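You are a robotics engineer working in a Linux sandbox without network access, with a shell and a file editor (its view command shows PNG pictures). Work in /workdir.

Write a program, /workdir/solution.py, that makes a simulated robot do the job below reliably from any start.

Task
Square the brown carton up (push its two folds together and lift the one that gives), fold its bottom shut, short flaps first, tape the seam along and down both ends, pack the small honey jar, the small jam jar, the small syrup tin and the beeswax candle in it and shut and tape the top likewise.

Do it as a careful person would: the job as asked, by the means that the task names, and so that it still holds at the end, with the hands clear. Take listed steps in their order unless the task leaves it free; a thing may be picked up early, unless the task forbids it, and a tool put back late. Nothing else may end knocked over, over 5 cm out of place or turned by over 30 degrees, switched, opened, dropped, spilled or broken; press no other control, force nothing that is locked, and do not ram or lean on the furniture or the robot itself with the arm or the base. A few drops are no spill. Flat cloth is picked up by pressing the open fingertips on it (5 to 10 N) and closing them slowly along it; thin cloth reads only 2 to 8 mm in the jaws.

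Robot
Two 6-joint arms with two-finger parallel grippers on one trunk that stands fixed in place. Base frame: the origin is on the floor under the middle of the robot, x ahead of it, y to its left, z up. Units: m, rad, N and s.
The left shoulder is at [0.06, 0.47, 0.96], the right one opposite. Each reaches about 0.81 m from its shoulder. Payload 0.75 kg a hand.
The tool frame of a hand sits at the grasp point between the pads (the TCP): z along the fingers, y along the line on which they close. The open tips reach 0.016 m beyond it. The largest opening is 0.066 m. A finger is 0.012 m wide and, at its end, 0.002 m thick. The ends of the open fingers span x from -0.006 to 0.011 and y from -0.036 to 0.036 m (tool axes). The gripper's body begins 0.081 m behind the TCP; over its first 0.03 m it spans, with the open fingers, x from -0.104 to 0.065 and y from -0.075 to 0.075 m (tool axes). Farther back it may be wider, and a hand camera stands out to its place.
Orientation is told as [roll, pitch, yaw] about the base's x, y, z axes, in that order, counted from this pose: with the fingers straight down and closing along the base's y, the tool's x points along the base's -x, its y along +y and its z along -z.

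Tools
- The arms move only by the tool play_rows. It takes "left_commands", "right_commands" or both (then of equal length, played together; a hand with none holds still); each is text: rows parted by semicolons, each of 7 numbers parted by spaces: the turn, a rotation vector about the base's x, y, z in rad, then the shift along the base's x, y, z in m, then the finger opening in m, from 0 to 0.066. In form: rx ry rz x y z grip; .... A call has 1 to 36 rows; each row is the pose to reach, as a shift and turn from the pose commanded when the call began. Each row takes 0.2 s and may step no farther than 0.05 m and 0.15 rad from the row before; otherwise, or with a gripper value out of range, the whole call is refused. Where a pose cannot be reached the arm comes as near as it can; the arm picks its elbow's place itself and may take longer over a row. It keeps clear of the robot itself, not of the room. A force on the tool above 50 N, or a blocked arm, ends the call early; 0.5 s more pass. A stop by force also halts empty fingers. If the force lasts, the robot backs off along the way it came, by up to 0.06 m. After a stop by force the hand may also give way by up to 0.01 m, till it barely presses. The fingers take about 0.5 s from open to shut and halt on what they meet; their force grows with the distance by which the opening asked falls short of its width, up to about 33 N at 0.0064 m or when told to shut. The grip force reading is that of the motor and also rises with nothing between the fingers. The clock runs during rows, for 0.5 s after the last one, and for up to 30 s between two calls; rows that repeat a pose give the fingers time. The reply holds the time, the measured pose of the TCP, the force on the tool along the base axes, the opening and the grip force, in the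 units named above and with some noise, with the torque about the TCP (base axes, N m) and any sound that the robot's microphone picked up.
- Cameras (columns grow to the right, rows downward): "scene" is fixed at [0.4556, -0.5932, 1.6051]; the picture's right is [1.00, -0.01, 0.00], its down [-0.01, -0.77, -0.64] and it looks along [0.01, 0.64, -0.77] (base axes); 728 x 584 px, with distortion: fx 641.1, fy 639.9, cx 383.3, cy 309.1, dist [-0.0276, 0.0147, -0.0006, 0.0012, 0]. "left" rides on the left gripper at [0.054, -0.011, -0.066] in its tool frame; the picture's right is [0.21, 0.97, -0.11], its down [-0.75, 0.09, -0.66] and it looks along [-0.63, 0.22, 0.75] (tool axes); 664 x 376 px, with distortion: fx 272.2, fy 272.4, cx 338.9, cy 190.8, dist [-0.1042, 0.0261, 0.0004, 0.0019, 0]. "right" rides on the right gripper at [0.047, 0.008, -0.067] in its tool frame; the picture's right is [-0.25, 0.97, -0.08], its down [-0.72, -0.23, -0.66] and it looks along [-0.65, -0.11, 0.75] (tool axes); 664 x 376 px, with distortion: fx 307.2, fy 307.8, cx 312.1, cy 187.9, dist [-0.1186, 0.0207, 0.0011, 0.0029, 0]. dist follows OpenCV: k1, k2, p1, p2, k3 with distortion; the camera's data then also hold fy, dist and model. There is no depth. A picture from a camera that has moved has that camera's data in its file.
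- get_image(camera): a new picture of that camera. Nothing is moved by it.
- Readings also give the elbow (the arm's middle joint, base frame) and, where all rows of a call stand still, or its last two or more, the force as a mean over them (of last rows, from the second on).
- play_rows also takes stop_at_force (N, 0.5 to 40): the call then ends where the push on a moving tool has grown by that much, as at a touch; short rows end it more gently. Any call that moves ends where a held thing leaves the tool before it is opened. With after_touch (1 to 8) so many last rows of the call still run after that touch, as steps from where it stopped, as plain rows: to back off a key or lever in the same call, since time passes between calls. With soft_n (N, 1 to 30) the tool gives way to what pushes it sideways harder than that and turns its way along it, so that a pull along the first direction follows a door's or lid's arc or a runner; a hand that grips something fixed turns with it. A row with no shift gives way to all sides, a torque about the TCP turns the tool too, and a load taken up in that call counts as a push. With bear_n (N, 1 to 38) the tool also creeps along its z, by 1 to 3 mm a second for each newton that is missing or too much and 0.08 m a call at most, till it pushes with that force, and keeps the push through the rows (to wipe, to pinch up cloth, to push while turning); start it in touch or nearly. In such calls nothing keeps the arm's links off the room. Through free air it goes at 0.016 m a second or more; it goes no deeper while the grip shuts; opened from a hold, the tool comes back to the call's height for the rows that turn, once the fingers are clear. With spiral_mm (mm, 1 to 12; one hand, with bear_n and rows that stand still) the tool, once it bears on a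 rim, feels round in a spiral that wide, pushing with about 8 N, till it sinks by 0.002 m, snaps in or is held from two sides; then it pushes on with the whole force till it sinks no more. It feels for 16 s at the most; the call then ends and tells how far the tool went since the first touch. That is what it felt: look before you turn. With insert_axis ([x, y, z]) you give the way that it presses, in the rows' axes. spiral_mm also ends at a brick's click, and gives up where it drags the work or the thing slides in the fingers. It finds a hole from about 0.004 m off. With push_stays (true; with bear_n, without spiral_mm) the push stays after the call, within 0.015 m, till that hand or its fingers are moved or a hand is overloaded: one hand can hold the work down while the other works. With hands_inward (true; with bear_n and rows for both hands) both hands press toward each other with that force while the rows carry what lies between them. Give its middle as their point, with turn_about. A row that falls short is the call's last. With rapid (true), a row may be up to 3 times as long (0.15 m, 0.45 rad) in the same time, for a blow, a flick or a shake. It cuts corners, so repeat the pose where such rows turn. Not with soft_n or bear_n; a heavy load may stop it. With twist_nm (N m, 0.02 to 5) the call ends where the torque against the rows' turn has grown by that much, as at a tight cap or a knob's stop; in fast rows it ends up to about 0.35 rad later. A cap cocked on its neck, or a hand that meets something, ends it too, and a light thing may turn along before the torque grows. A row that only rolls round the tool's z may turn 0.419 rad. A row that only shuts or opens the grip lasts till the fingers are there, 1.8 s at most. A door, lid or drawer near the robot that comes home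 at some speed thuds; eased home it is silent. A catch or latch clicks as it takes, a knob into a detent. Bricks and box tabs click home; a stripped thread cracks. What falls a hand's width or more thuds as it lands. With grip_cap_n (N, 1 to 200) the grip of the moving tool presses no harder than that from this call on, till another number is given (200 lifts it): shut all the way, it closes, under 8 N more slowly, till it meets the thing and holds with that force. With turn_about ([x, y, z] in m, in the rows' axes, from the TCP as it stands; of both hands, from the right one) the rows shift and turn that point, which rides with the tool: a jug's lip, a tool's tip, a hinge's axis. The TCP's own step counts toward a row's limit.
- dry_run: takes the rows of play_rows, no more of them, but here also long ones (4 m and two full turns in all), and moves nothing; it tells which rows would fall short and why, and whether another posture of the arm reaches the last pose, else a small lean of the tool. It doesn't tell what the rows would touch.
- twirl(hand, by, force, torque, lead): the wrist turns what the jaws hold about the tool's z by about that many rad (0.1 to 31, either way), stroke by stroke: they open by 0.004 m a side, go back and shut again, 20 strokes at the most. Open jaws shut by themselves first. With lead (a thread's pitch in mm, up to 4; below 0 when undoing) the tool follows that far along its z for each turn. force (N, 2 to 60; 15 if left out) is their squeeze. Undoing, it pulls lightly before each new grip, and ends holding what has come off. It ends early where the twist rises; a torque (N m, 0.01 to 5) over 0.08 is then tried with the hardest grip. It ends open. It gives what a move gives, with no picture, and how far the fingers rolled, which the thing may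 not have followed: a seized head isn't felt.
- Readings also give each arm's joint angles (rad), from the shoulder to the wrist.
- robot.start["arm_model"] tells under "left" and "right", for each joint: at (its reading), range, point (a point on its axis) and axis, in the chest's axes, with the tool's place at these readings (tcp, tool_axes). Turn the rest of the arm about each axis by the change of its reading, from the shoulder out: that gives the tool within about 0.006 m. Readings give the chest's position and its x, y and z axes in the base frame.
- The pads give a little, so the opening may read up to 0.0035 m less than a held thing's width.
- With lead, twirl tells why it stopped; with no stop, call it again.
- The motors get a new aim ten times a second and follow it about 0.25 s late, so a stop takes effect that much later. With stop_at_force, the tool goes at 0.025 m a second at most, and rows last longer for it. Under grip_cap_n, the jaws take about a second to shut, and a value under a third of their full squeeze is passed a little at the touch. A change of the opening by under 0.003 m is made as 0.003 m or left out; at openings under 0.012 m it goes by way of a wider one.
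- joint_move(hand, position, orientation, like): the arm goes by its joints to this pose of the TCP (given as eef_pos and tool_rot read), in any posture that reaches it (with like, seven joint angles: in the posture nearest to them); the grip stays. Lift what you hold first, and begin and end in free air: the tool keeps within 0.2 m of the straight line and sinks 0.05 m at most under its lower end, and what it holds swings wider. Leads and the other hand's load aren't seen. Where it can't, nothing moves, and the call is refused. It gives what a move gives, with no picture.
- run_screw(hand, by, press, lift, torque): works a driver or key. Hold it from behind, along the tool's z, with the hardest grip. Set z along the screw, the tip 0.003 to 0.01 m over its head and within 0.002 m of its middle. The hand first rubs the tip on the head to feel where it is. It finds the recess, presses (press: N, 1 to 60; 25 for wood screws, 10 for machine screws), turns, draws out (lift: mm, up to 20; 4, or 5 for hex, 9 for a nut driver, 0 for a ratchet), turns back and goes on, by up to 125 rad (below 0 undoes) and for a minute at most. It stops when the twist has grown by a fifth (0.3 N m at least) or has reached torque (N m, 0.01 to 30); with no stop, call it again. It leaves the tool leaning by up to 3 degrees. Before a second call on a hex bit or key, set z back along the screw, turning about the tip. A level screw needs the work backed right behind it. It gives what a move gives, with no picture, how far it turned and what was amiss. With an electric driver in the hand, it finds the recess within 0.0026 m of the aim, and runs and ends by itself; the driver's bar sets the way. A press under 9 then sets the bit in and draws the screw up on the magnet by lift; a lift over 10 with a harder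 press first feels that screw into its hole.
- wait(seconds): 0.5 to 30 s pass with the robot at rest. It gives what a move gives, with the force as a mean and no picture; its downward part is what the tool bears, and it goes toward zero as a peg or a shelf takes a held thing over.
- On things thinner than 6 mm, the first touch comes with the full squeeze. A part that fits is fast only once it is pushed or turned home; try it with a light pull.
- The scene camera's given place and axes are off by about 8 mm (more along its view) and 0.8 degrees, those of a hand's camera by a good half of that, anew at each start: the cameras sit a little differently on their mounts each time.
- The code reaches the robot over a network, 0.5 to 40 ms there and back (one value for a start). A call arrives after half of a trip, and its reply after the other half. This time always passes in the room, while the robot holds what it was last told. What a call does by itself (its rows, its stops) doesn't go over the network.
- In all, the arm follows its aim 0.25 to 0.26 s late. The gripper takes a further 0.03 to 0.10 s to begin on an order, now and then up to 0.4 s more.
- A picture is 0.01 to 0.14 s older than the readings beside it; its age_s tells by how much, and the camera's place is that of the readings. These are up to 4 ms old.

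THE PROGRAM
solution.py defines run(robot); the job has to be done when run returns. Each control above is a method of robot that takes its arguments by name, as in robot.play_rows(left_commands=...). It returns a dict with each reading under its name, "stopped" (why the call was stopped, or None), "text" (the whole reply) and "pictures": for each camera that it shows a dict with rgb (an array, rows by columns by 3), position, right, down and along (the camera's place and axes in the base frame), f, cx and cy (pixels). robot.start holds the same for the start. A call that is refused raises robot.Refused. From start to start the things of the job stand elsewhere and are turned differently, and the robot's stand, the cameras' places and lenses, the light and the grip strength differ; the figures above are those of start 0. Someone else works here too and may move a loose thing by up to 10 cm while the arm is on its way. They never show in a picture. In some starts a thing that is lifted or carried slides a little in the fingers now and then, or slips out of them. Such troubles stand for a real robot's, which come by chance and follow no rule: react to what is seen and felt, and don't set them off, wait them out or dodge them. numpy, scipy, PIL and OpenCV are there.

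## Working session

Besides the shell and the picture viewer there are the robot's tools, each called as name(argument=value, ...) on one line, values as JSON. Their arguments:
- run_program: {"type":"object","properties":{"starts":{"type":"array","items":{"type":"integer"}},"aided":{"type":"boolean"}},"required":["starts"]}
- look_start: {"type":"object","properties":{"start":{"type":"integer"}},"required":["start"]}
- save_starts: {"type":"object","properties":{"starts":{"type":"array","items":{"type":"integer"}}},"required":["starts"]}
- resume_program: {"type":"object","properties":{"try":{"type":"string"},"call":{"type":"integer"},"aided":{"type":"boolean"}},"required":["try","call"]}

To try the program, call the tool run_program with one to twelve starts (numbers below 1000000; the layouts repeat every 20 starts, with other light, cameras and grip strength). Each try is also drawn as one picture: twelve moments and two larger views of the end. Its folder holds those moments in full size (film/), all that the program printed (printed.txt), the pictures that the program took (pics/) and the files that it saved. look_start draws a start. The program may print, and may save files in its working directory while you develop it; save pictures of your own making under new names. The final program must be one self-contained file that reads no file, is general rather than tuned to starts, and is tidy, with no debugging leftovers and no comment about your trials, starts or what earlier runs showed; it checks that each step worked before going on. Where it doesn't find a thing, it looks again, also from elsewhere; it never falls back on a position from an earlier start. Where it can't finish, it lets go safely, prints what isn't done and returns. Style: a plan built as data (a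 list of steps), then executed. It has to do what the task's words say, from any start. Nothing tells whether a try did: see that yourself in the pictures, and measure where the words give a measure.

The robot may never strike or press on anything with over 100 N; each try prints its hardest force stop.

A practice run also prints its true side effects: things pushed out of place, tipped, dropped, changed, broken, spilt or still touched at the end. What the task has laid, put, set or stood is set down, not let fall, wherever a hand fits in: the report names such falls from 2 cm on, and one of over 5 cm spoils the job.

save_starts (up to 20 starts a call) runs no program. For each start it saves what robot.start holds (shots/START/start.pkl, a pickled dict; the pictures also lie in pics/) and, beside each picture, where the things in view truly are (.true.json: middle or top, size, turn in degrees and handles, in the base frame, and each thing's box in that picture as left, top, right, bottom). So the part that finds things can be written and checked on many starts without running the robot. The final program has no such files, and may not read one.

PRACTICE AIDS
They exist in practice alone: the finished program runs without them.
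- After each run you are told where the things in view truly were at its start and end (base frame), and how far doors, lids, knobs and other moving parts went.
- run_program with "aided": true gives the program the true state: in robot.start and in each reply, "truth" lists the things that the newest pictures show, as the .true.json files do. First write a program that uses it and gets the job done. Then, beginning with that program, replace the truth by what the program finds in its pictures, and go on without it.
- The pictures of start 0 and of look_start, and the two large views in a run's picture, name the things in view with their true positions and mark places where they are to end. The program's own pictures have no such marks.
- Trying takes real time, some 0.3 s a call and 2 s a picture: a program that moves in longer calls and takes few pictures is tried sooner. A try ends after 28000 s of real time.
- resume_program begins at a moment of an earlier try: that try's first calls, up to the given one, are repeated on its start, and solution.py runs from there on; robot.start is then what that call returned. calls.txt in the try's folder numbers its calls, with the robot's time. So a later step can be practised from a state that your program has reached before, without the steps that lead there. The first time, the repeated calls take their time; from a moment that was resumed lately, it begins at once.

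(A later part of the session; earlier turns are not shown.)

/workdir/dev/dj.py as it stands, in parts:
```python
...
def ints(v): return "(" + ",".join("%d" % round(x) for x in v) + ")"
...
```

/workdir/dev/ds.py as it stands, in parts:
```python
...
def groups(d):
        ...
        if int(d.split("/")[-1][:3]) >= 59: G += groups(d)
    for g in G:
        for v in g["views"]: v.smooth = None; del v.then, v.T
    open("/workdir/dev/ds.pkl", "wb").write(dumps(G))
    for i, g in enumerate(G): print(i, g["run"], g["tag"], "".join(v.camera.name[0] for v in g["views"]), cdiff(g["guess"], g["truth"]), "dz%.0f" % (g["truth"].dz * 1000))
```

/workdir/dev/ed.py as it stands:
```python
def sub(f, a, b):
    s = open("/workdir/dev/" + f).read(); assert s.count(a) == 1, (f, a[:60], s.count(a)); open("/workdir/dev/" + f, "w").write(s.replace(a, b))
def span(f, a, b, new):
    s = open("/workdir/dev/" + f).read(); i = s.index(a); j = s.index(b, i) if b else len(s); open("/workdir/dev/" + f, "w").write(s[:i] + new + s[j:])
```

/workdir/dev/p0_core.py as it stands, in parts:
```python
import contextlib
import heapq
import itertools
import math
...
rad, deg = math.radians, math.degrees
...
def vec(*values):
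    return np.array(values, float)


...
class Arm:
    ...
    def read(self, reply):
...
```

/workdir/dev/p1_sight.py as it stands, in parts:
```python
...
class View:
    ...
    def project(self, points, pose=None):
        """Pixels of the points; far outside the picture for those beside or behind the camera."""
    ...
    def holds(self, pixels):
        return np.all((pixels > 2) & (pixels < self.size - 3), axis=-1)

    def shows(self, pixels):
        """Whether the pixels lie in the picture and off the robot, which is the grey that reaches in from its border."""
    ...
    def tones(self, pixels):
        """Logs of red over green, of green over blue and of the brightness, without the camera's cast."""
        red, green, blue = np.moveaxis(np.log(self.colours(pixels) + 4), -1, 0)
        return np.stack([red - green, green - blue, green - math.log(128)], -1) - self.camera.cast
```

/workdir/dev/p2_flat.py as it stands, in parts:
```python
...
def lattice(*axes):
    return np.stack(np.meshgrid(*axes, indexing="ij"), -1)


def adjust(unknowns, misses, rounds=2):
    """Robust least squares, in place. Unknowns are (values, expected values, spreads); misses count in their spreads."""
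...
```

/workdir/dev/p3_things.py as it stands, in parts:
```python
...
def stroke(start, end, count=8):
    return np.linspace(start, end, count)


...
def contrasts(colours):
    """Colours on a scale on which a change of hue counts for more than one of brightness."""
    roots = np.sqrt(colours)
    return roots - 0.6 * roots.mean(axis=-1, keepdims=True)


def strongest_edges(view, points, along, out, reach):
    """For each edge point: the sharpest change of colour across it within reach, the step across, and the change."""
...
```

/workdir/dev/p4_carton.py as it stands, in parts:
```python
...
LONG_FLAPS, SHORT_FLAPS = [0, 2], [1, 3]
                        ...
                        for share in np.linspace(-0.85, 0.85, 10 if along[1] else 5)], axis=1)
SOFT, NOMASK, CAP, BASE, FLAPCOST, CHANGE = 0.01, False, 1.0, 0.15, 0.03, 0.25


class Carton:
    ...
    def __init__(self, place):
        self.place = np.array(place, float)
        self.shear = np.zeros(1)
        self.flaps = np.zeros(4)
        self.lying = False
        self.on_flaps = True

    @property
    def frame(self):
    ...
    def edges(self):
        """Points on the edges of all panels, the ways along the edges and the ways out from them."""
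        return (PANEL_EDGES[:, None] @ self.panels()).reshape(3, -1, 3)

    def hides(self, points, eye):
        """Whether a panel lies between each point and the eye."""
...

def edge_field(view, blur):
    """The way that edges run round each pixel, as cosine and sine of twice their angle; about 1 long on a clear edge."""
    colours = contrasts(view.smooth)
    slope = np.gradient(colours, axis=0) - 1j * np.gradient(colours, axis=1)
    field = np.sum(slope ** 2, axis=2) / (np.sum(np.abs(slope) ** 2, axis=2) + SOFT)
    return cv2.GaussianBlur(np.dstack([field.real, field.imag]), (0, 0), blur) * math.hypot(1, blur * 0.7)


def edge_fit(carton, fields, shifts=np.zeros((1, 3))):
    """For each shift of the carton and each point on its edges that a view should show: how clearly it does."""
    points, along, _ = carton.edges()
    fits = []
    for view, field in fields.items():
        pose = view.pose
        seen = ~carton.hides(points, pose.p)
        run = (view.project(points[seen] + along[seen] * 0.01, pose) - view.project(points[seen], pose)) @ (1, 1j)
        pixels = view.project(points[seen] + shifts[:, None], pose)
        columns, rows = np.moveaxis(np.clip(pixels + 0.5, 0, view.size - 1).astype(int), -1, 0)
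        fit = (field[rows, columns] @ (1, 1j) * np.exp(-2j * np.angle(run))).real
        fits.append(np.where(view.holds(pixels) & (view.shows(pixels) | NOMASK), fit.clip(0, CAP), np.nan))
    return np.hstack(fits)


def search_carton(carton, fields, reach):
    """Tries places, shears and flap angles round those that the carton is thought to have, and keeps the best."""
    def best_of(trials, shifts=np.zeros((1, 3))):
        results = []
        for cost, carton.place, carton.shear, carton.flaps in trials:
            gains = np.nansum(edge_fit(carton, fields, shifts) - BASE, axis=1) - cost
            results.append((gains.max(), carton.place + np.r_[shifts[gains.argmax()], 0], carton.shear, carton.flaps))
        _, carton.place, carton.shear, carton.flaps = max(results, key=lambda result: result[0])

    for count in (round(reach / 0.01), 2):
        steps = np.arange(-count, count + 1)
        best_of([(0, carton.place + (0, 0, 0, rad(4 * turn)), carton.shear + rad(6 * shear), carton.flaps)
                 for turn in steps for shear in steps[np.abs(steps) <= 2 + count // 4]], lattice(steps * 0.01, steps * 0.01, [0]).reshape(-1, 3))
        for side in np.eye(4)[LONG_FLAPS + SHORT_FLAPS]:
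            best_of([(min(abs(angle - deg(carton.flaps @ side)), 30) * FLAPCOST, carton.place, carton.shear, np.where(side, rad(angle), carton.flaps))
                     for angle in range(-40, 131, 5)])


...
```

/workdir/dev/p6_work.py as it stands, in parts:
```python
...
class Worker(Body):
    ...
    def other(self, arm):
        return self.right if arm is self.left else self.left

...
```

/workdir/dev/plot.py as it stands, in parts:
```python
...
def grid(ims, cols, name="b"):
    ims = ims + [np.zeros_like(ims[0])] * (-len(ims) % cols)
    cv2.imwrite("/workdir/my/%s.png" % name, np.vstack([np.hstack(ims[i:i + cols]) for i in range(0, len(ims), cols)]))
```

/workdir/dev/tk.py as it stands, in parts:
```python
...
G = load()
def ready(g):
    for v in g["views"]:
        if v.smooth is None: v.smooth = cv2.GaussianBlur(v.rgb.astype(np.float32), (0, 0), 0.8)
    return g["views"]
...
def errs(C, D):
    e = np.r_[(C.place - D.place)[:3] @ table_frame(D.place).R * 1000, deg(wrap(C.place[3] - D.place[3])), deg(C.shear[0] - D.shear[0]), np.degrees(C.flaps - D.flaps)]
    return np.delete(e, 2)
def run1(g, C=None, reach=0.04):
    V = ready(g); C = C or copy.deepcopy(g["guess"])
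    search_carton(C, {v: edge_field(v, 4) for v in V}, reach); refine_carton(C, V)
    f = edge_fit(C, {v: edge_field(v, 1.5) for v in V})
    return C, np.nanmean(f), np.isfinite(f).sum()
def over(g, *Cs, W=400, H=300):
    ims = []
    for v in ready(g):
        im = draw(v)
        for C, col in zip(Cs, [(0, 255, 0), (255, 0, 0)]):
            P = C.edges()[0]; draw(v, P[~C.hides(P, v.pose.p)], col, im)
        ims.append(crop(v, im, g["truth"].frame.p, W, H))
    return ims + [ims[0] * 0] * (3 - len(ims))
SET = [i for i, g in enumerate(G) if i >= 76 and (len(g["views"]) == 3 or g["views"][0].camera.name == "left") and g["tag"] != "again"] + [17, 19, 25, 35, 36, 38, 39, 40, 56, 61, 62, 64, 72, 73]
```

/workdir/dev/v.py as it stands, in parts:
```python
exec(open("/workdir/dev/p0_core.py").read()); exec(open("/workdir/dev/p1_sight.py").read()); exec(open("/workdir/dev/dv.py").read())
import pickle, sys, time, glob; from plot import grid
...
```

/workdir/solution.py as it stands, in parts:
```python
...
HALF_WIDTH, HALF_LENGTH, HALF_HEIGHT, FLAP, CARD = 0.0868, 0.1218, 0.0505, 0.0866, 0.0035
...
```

```bash
cd /workdir/dev; PYTHONPATH=. python3 - <<'E'
from ed import *
s = open("p4_carton.py").read()
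s = s[:s.index("def edge_field")] + '''def edge_field(view, blur):
    """The way that edges run round each pixel, as a complex number of twice their angle; about 1 long on a clear edge."""
    colours = contrasts(view.smooth)
    slope = np.gradient(colours, axis=0) - 1j * np.gradient(colours, axis=1)
    field = np.sum(slope ** 2, axis=2) / (np.sum(np.abs(slope) ** 2, axis=2) + 0.01)
    return cv2.GaussianBlur(np.dstack([field.real, field.imag]), (0, 0), blur) @ (1, 1j) * math.hypot(1, blur * 0.7)


def edge_fit(carton, fields, shifts=np.zeros((1, 3))):
    """For each shift of the carton and each point on its edges: how clearly a view shows it, or nan where none could."""
    points, along, _ = carton.edges()
    fits = []
    for view, field in fields.items():
        pose = view.pose
        seen = ~carton.hides(points, pose.p)
        run = (view.project(points[seen] + along[seen] * 0.01, pose) - view.project(points[seen], pose)) @ (1, 1j)
        pixels = view.project(points[seen] + shifts[:, None], pose)
        columns, rows = np.moveaxis(np.clip(pixels + 0.5, 0, view.size - 1).astype(int), -1, 0)
        fit = (field[rows, columns] * np.exp(-2j * np.angle(run))).real
        fits.append(np.where(view.holds(pixels) & view.shows(pixels), fit.clip(0, 1), np.nan))
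    return np.hstack(fits)


def search_place(carton, views, count):
    """Tries places, turns and shears so many steps round those that the carton is thought to have, and keeps the best."""
    fields, steps = {view: edge_field(view, 4) for view in views}, np.arange(-count, count + 1)
    shifts = lattice(steps * 0.01, steps * 0.01, [0]).reshape(-1, 3)
    trials = itertools.product(carton.place + np.outer(steps, (0, 0, 0, rad(4))), carton.shear + np.unique(steps // 2)[:, None] * rad(6))
    results = []
    for carton.place, carton.shear in trials:
        gains = np.nansum(edge_fit(carton, fields, shifts) - 0.2, axis=1)
        results.append((gains.max(), carton.place + np.r_[shifts[gains.argmax()], 0], carton.shear))
    _, carton.place, carton.shear = max(results, key=lambda result: result[0])


def search_flaps(carton, fields):
    """Tries each flap at all angles and keeps the best; in doubt, the one that it is thought to have."""
    for side in LONG_FLAPS + SHORT_FLAPS + LONG_FLAPS:
        expected, results = carton.flaps[side], []
        for carton.flaps[side] in np.radians(range(-40, 131, 4)):
            surprise = min(abs(carton.flaps[side] - expected), 0.5)
            results.append((np.nansum(edge_fit(carton, fields) - 0.45) - 5 * surprise, carton.flaps[side]))
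        carton.flaps[side] = max(results)[1]


def refine_carton(carton, views):
    """Fits place, shear and flap angles to the edges that lie near to where they are thought to be."""
    def misses():
        points = carton.edges()[0]
        return np.concatenate([np.sum((view.project(points[good], pose) - found) * weights, axis=1)
                               for view, pose, (good, found, weights) in zip(views, poses, matches)])

    poses = [view.pose for view in views]
    unknowns = [(values, values.copy(), spreads) for values, spreads in
                ((carton.place, vec(0.02, 0.02, 1e-5, 0.1)), (carton.shear, vec(0.1)), (carton.flaps, np.full(4, 1e-4 if carton.taped else 0.05)))]
    for reach in (0.008, 0.005, 0.003):
        points, along, out = carton.edges()
        matches = []
        for view, pose in zip(views, poses):
            found, normals, span, change = strongest_edges(view, points, along, out, reach)
            good = (change > 0.25) & view.holds(found) & ~carton.hides(points, pose.p)
            matches.append((good, found[good], (normals / (1 + span / 2)[:, None])[good]))
        adjust(unknowns, misses)


def fit_carton(carton, views, count):
    """A copy of the carton that is fitted to the views, and how well they show its edges, from 0 to 1."""
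    carton, fields = copy.deepcopy(carton), {view: edge_field(view, 2) for view in views}
    search_place(carton, views, count)
    refine_carton(carton, views)
    if not carton.taped:
        search_flaps(carton, fields)
    refine_carton(carton, views)
    fit = edge_fit(carton, fields)
    return carton, np.nansum(fit) / max(np.isfinite(fit).sum(), 150)
'''
s = s.replace("SOFT, NOMASK, CAP, BASE, FLAPCOST, CHANGE = 0.01, False, 1.0, 0.15, 0.03, 0.25\n", "").replace("        self.on_flaps = True\n", "        self.on_flaps = True\n        self.taped = False\n")
open("p4_carton.py", "w").write(s)
sub("p0_core.py", "import contextlib\n", "import contextlib\nimport copy\n")
s = open("tk.py").read()
s = s[:s.index("def run1")] + '''for g in G:
    for k in ("guess", "truth"): g[k].taped = bool(np.all(g["guess"].flaps > 1.56))
def run1(g, C=None, count=4): return fit_carton(C or g["guess"], ready(g), count)
''' + s[s.index("def over"):]
open("tk.py", "w").write(s)
E
cat > /tmp/a.py <<'E'
exec(open("/workdir/dev/tk.py").read())
E = []; t = time.time(); part = int(sys.argv[1])
for i in (SET + [45, 46, 52, 29, 26, 28, 14, 30, 27])[part::2]:
    g = G[i]; C, s = run1(g); e = errs(C, g["truth"]); E.append(np.r_[e, s])
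    if np.any(np.abs(e) > (4, 4, 1.5, 2.5, 5, 8, 5, 8)) or s < 0.56: print(i, g["tag"], len(g["views"]), ints(e), "%.2f" % s)
E = np.array(E); print(len(E), np.percentile(np.abs(E), 90, 0), np.percentile(E[:, -1], (10, 50, 90)), (time.time() - t) / len(E))
E
python3 /tmp/a.py 0 > /tmp/a.txt & python3 /tmp/a.py 1; wait; cat /tmp/a.txt
```

```text
30 fold_short 3 (-76,50,-47,33,88,0,32,-17) 0.30
69 [0.98  1.1   0.469 0.756 1.653 1.626 2.498 0.921 0.821] [0.64  0.72  0.821] 1.0243075066718503
180 flare 3 (1,0,0,0,0,1,0,-1) 0.54
45 fold_long 3 (-84,-45,-14,9,61,-7,-4,102) 0.22
26 stand_up 2 (1,2,2,-1,9,-2,3,-3) 0.67
27 square_up 3 (15,-71,10,35,40,-1,88,81) 0.18
70 [1.383 1.408 0.494 1.034 1.774 1.792 2.119 2.038 0.819] [0.625 0.717 0.819] 1.0630196809768677
```

```bash
cd /workdir/dev; cat > /tmp/a.py <<'E'
exec(open("/workdir/dev/tk.py").read())
part = int(sys.argv[1]); rng = np.random.default_rng(part); wrong = []; t = time.time(); n = 0; other = []
for i in (SET + [45, 27, 30])[part::4]:
    g = G[i]; C0 = copy.deepcopy(g["guess"]); C0.place += np.r_[rng.uniform(-0.07, 0.07, 2), 0, rng.uniform(-0.4, 0.4)]; C0.shear += rng.uniform(-0.2, 0.2); n += 1
    C, s = run1(g, C0); e = errs(C, g["truth"])
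    if np.any(np.abs(e) > (4, 4, 2, 3, 10, 10, 10, 10)):
        wrong.append(s); t = time.time(); C, s2 = run1(g, C0, 11); e2 = errs(C, g["truth"])
        if s > 0.42 or np.any(np.abs(e2) > (4, 4, 2, 3, 10, 10, 10, 10)): print(i, g["tag"], len(g["views"]), ints(e), "%.2f" % s, ints(e2), "%.2f" % s2, "%.0fs" % (time.time() - t))
    C0 = copy.deepcopy(g["guess"])
    if g["tag"] in ("square_up", "stand_up"): C0.lying = not C0.lying
    else: C0.on_flaps = not C0.on_flaps
    other.append(run1(g, C0)[1])
print(n, np.sort(wrong).round(2), np.sort(other).round(2)[-8:])
E
python3 /tmp/a.py 0 > /tmp/a.txt & python3 /tmp/a.py 1; wait; cat /tmp/a.txt
```

```text
85 gun 2 (0,-34,-1,8,0,5,-1,27) 0.48 (0,0,0,0,0,0,-1,1) 0.79 5s
93 tape 3 (-23,-1,1,0,0,0,0,0) 0.48 (0,-1,0,1,0,0,0,0) 0.71 7s
102 pack:d:3 3 (24,1,12,-11,38,0,-29,1) 0.48 (-1,0,0,0,0,1,0,0) 0.67 9s
114 pack:a:0 3 (-21,-2,10,-10,4,-1,30,0) 0.47 (0,-1,0,1,-1,0,0,0) 0.70 10s
123 fold_long 3 (0,0,1,0,0,0,-4,26) 0.83 (0,0,1,0,0,0,0,-1) 0.86 8s
148 fold_long 3 (3,16,0,-11,1,-4,24,7) 0.55 (1,0,0,0,0,-1,-1,0) 0.79 9s
152 tape 3 (15,-1,7,-4,0,0,0,0) 0.48 (0,0,0,1,0,0,0,0) 0.64 8s
156 stand_up 2 (0,14,1,-7,-5,-3,0,-12) 0.54 (1,0,0,1,-1,3,3,-1) 0.70 6s
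164 turn_over 3 (0,-12,0,8,-1,-7,0,6) 0.57 (0,0,0,1,-1,0,0,0) 0.70 9s
173 laid 3 (-62,1,0,2,0,0,0,0) 0.49 (0,-1,0,0,0,0,0,0) 0.70 7s
177 pack:a:0 3 (-11,0,-6,7,4,0,10,-2) 0.52 (-1,0,0,1,-2,1,2,-1) 0.72 10s
33 [0.3  0.32 0.37 0.37 0.38 0.47 0.48 0.48 0.48 0.48 0.49 0.52 0.54 0.55 0.57 0.83] [0.58 0.58 0.61 0.65 0.66 0.66 0.67 0.67]
100 pack:c:2 3 (6,0,3,-3,4,0,-2,1) 0.60 (0,-1,0,0,0,0,0,0) 0.68 9s
109 laid 3 (-10,0,-7,3,0,0,0,0) 0.50 (0,0,0,0,0,0,0,0) 0.72 7s
126 laid 3 (1,11,0,-7,0,0,0,0) 0.54 (0,0,0,0,0,0,0,0) 0.68 7s
131 pack:a:0 3 (1,-15,-1,10,-1,-9,-1,6) 0.49 (-1,-1,0,0,-2,0,2,0) 0.67 9s
151 laid 3 (16,-1,8,-5,0,0,0,0) 0.46 (0,0,-1,0,0,0,0,0) 0.69 8s
155 square_up 3 (-4,10,0,6,-10,38,10,-7) 0.57 (1,0,-1,0,-1,0,-2,0) 0.80 8s
172 gun 2 (-8,27,0,23,14,-9,2,11) 0.48 (1,-1,0,0,0,-4,-1,-1) 0.82 5s
189 pack:d:3 3 (-22,-2,11,-10,137,0,0,0) 0.44 (1,0,0,0,1,1,0,0) 0.70 10s
193 fold_long:top 3 (0,-19,0,4,-1,11,10,8) 0.63 (1,0,0,0,0,-1,-2,0) 0.85 8s
30 fold_short 3 (62,1,-51,24,113,67,10,107) 0.19 (-90,40,-48,45,121,-1,9,95) 0.37 8s
34 [0.19 0.3  0.3  0.39 0.4  0.4  0.4  0.44 0.46 0.48 0.49 0.5  0.54 0.57 0.6  0.63] [0.62 0.64 0.64 0.64 0.65 0.65 0.66 0.66]
```

```bash
cd /workdir/dev; cat mj_extra.py ed.py nt; cat > /tmp/a.py <<'E'
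exec(open("/workdir/dev/tk.py").read())
def prof(C, V):
    top = HALF_HEIGHT + CARD / 2; end = HALF_LENGTH + CARD / 2
    line = np.vstack([stroke((0, -end, top - 0.05), (0, -end, top - 0.008), 7), stroke((0, -0.114, top), (0, 0.114, top), 10), stroke((0, end, top - 0.008), (0, end, top - 0.05), 7)])
    for v in V:
        P = C.frame @ (line[:, None] + np.outer((0, -0.055, 0.055), X)); px = v.project(P); t = v.tones(px)[..., :2].sum(-1)
        ok = v.holds(px[:, 0]) & v.shows(px[:, 0]) & ~C.hides(P[:, 0], v.pose.p)
        print(v.camera.name[0], " ".join("%2d" % (10 * x) if o else " ." for x, o in zip(t[:, 0], ok)), "|", " ".join("%2d" % (10 * x) if o else " ." for x, o in list(zip(t[:, 1:].max(1), ok))[3::9]))
for i in (92, 126, 139, 151, 196):
    C, s = run1(G[i]); print(i); prof(C, G[i]["views"])
E
python3 /tmp/a.py
```

```text
LOG = []
def note(*a):
    if a[0] == "easiest" and os.environ.get("V"): print("   ", *a[1:])
def _p(s, arm, *a):
    s.between[arm.name] = 0.0024; Job.pinch(s, arm, *a); s.between[arm.name] = 0
MJ.pinch = _p
def _c(s, *a):
    keep = Arm.pressing; Arm.pressing = lambda arm, pose, *a: pose
    try: Job.crack_open(s, *a)
    finally: Arm.pressing = keep
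MJ.crack_open = _c
def sub(f, a, b):
    s = open("/workdir/dev/" + f).read(); assert s.count(a) == 1, (f, a[:60], s.count(a)); open("/workdir/dev/" + f, "w").write(s.replace(a, b))
def span(f, a, b, new):
    s = open("/workdir/dev/" + f).read(); i = s.index(a); j = s.index(b, i) if b else len(s); open("/workdir/dev/" + f, "w").write(s[:i] + new + s[j:])
#!/bin/bash
# nt RUN FROM [starts]: notes after the mark FROM
r=$(printf %03d $1); f=$2; shift; shift
for d in $(if [ $# -gt 0 ]; then for s in "$@"; do ls -d /workdir/runs/${r}_*t$s; done; else ls -d /workdir/runs/${r}_*; fi); do echo "== $(basename $d)"; if [ "$f" = "-" ]; then cut -c1-170 $d/notes.txt; else sed -n "/MARK $f/,\$p" $d/notes.txt | cut -c1-170; fi; done | grep -v easiest | sed -e ":a;N;\$!ba;s/\n    (/ | (/g"
92
l  .  .  .  .  .  .  .  4 10 11 11 11 11 11 11 11 11  5  5  5  5  5  5  5 |  .  4  5
r  4  4  4  4  4  4  4  5 12 12 12 12 12 12 12 12 11  .  .  .  .  .  .  . |  4  4  .
s  .  .  .  .  .  .  .  4  9  9  9 10 10 10 11 11 11  5  5  5  5  5  5  5 |  .  4  5
126
l  .  .  .  .  .  .  .  6  7  8  9  9 10 10 10 10 10 11 11 11 11 11 11 11 |  .  4  5
r 10 10 10 10 10 10 10 10 11 11 10 10 10 10 10 10 10  .  .  .  .  .  .  . |  4  5  .
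s  .  .  .  .  .  .  .  9  .  .  .  .  . 12 14 13 13 13 12 12 12 12 12 12 |  .  .  5
139
l  .  .  .  .  .  .  . 10  5  5  8 12 12 12 12 12 11 13 12 12 12 12  8  5 |  .  5  5
r 10 11 12 12 12 12 12 11  5  5  7 11 11 11 11 11 11  .  .  .  .  .  .  . |  4  4  .
s  .  .  .  .  .  .  . 10  5  5  7 10 10  9  9  9  9 12 11 11 12 11  7  5 |  .  4  5
151
l  .  .  .  .  .  .  .  7  8  9 10 10 10 11 11 11 11 10 10 10 10 10 10  9 |  .  5  5
r 14 16 16 16 16 16 16 14 14 14 14 14 13 13 13 13 13  .  .  .  .  .  .  . |  4  5  .
s  .  .  .  .  .  .  . 13 14 14 14 14 13 13 12 11 10 17 17 17 16 16 16 16 |  .  5  5
196
l  .  .  .  .  .  .  .  3  4  6  7  8  9 10 10 10 10 13 14 14 14 13 13 13 |  .  3  5
r 12 12 12 12 12 12 12 11 11 11 11 11 11 11 11 11 11  .  .  .  .  .  .  . |  4  4  .
s  .  .  .  .  .  .  .  9  9  9  9  8  8  8  7  7  7 11 10 10 10 10 10 10 |  .  4  5
```

```bash
cd /workdir/dev; cat > /tmp/a.py <<'E'
exec(open("/workdir/dev/tk.py").read())
grid(over(G[139]) + over(G[196]), 3)
E
python3 /tmp/a.py; ./tp 93 206 | head -40
```

```text
== 093_start206;MARK gun call 160 t=294.9;sagged (3,30,95) true(139,43,136) (-4,3,-41)(43,-1) c(0,0,0) g0;straight (3,31,94) true(-1,29,92) (3,3,2)(-1,0) c(0,0,0) g0;(-12,-136,-41) (1,4,2)(-2,1) c(4,2,0) g0;[rip] (-11,-137,-44) (1,4,3)(-1,1) c(3,2,0) g0;(-10,-137,-28) (1,5,2)(-2,1) c(3,2,0) g0;[rip] (-11,-137,-10) (0,5,2)(-2,2) c(3,2,0) g0;(-8,-118,31) (3,4,2)(-2,1) c(3,2,0) g0;[rip] (-13,-117,11) (3,4,3)(-2,0) c(5,1,0) g0;(-16,-48,11) (1,3,3)(-2,0) c(5,1,0) g0;[snap, rip, rip, rip, rip] (-11,105,11) (0,4,4)(-3,1) c(-2,12,0) g-0;(-8,145,-1) (2,3,3)(-2,0) c(2,0,0) g-0;[rip] (-13,137,-9) (2,1,4)(-3,-2) c(3,0,0) g-0;[rip] (-12,136,-28) (2,1,4)(-2,-2) c(3,0,0) g-0;(-13,137,-50) (2,0,4)(-3,-2) c(3,0,0) g-0;[snap] (-10,171,69) (2,2,4)(-3,-2) c(4,1,0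) g-0;put tape gun (-3,0,-3);TROUBLE something is under the jam jar;
```

View /workdir/my/b.png

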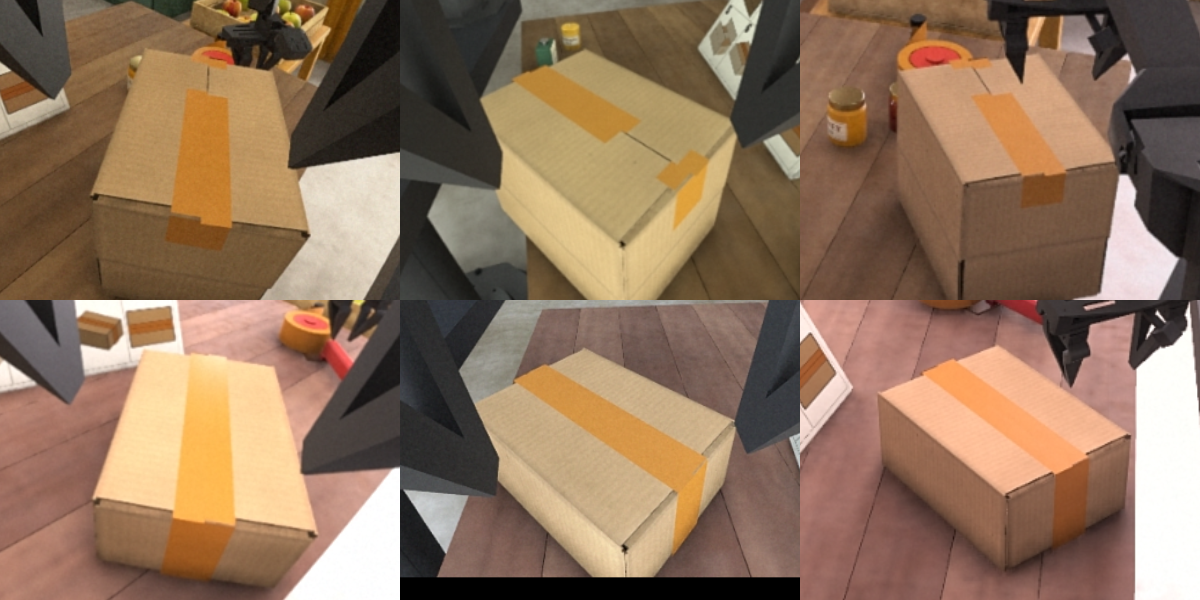

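```bash
cd /workdir/dev; cat > lat.py <<'E'
import re, glob, sys
for r in sys.argv[1:]:
  for d in sorted(glob.glob("/workdir/runs/%03d_*" % int(r))):
    rows = []
    for l in open(d + "/notes.txt"):
        m = re.match(r"roll \((-?\d+).*true\((-?\d+).*slip\(-?\d+,-?\d+,(-?\d+)\)\((-?\d+).*carton\((-?\d+)", l)
        if m: rows.append(m.groups())
        if l.startswith("MARK laid") and rows:
            print(d[-12:], "| read", *[r[0] for r in rows], "| true", *[r[1] for r in rows], "| carton", *[r[4] for r in rows[::4]], "| sag", *[r[3] for r in rows[::4]]); rows = []
E
python3 lat.py 82 83 85 93 96
```

```text
093_start201 | read -1 -1 0 0 2 -2 -2 -2 3 1 0 0 4 | true -5 -7 -4 -6 -3 -6 -7 -5 1 -4 -6 -7 -2 | carton 5 5 2 5 | sag 1 1 1 1
093_start206 | read 0 -1 0 0 2 0 -3 -2 2 2 1 0 4 | true -12 -11 -10 -11 -8 -13 -16 -11 -8 -13 -12 -13 -10 | carton 4 3 2 4 | sag -2 -2 -2 -3
093_start212 | read 0 -1 0 1 1 -1 -3 -1 2 1 1 1 3 | true -4 -6 -6 -4 -3 -7 -11 -3 -5 -7 -9 -11 -6 | carton 1 2 2 2 | sag -1 -1 -2 -2
093_start213 | read 0 0 -1 0 3 0 -2 0 3 0 1 1 4 | true -2 -4 -4 -3 -2 -5 -6 -3 0 -5 -2 -1 0 | carton 1 1 1 1 | sag 0 -1 0 -1
093_start218 | read 0 -1 0 1 2 -1 -3 -1 3 0 0 0 4 | true -8 -8 -8 -7 -6 -10 -12 -4 -4 -8 -8 -8 -5 | carton 3 3 3 6 | sag -1 -1 -1 -1
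096_start213 | read -2 -3 -3 -3 2 -1 -1 -1 2 -1 0 0 3 | true -3 -5 -4 -6 2 -1 -2 -3 0 -3 -1 -1 3 | carton 1 1 1 0 | sag 0 0 0 0
```

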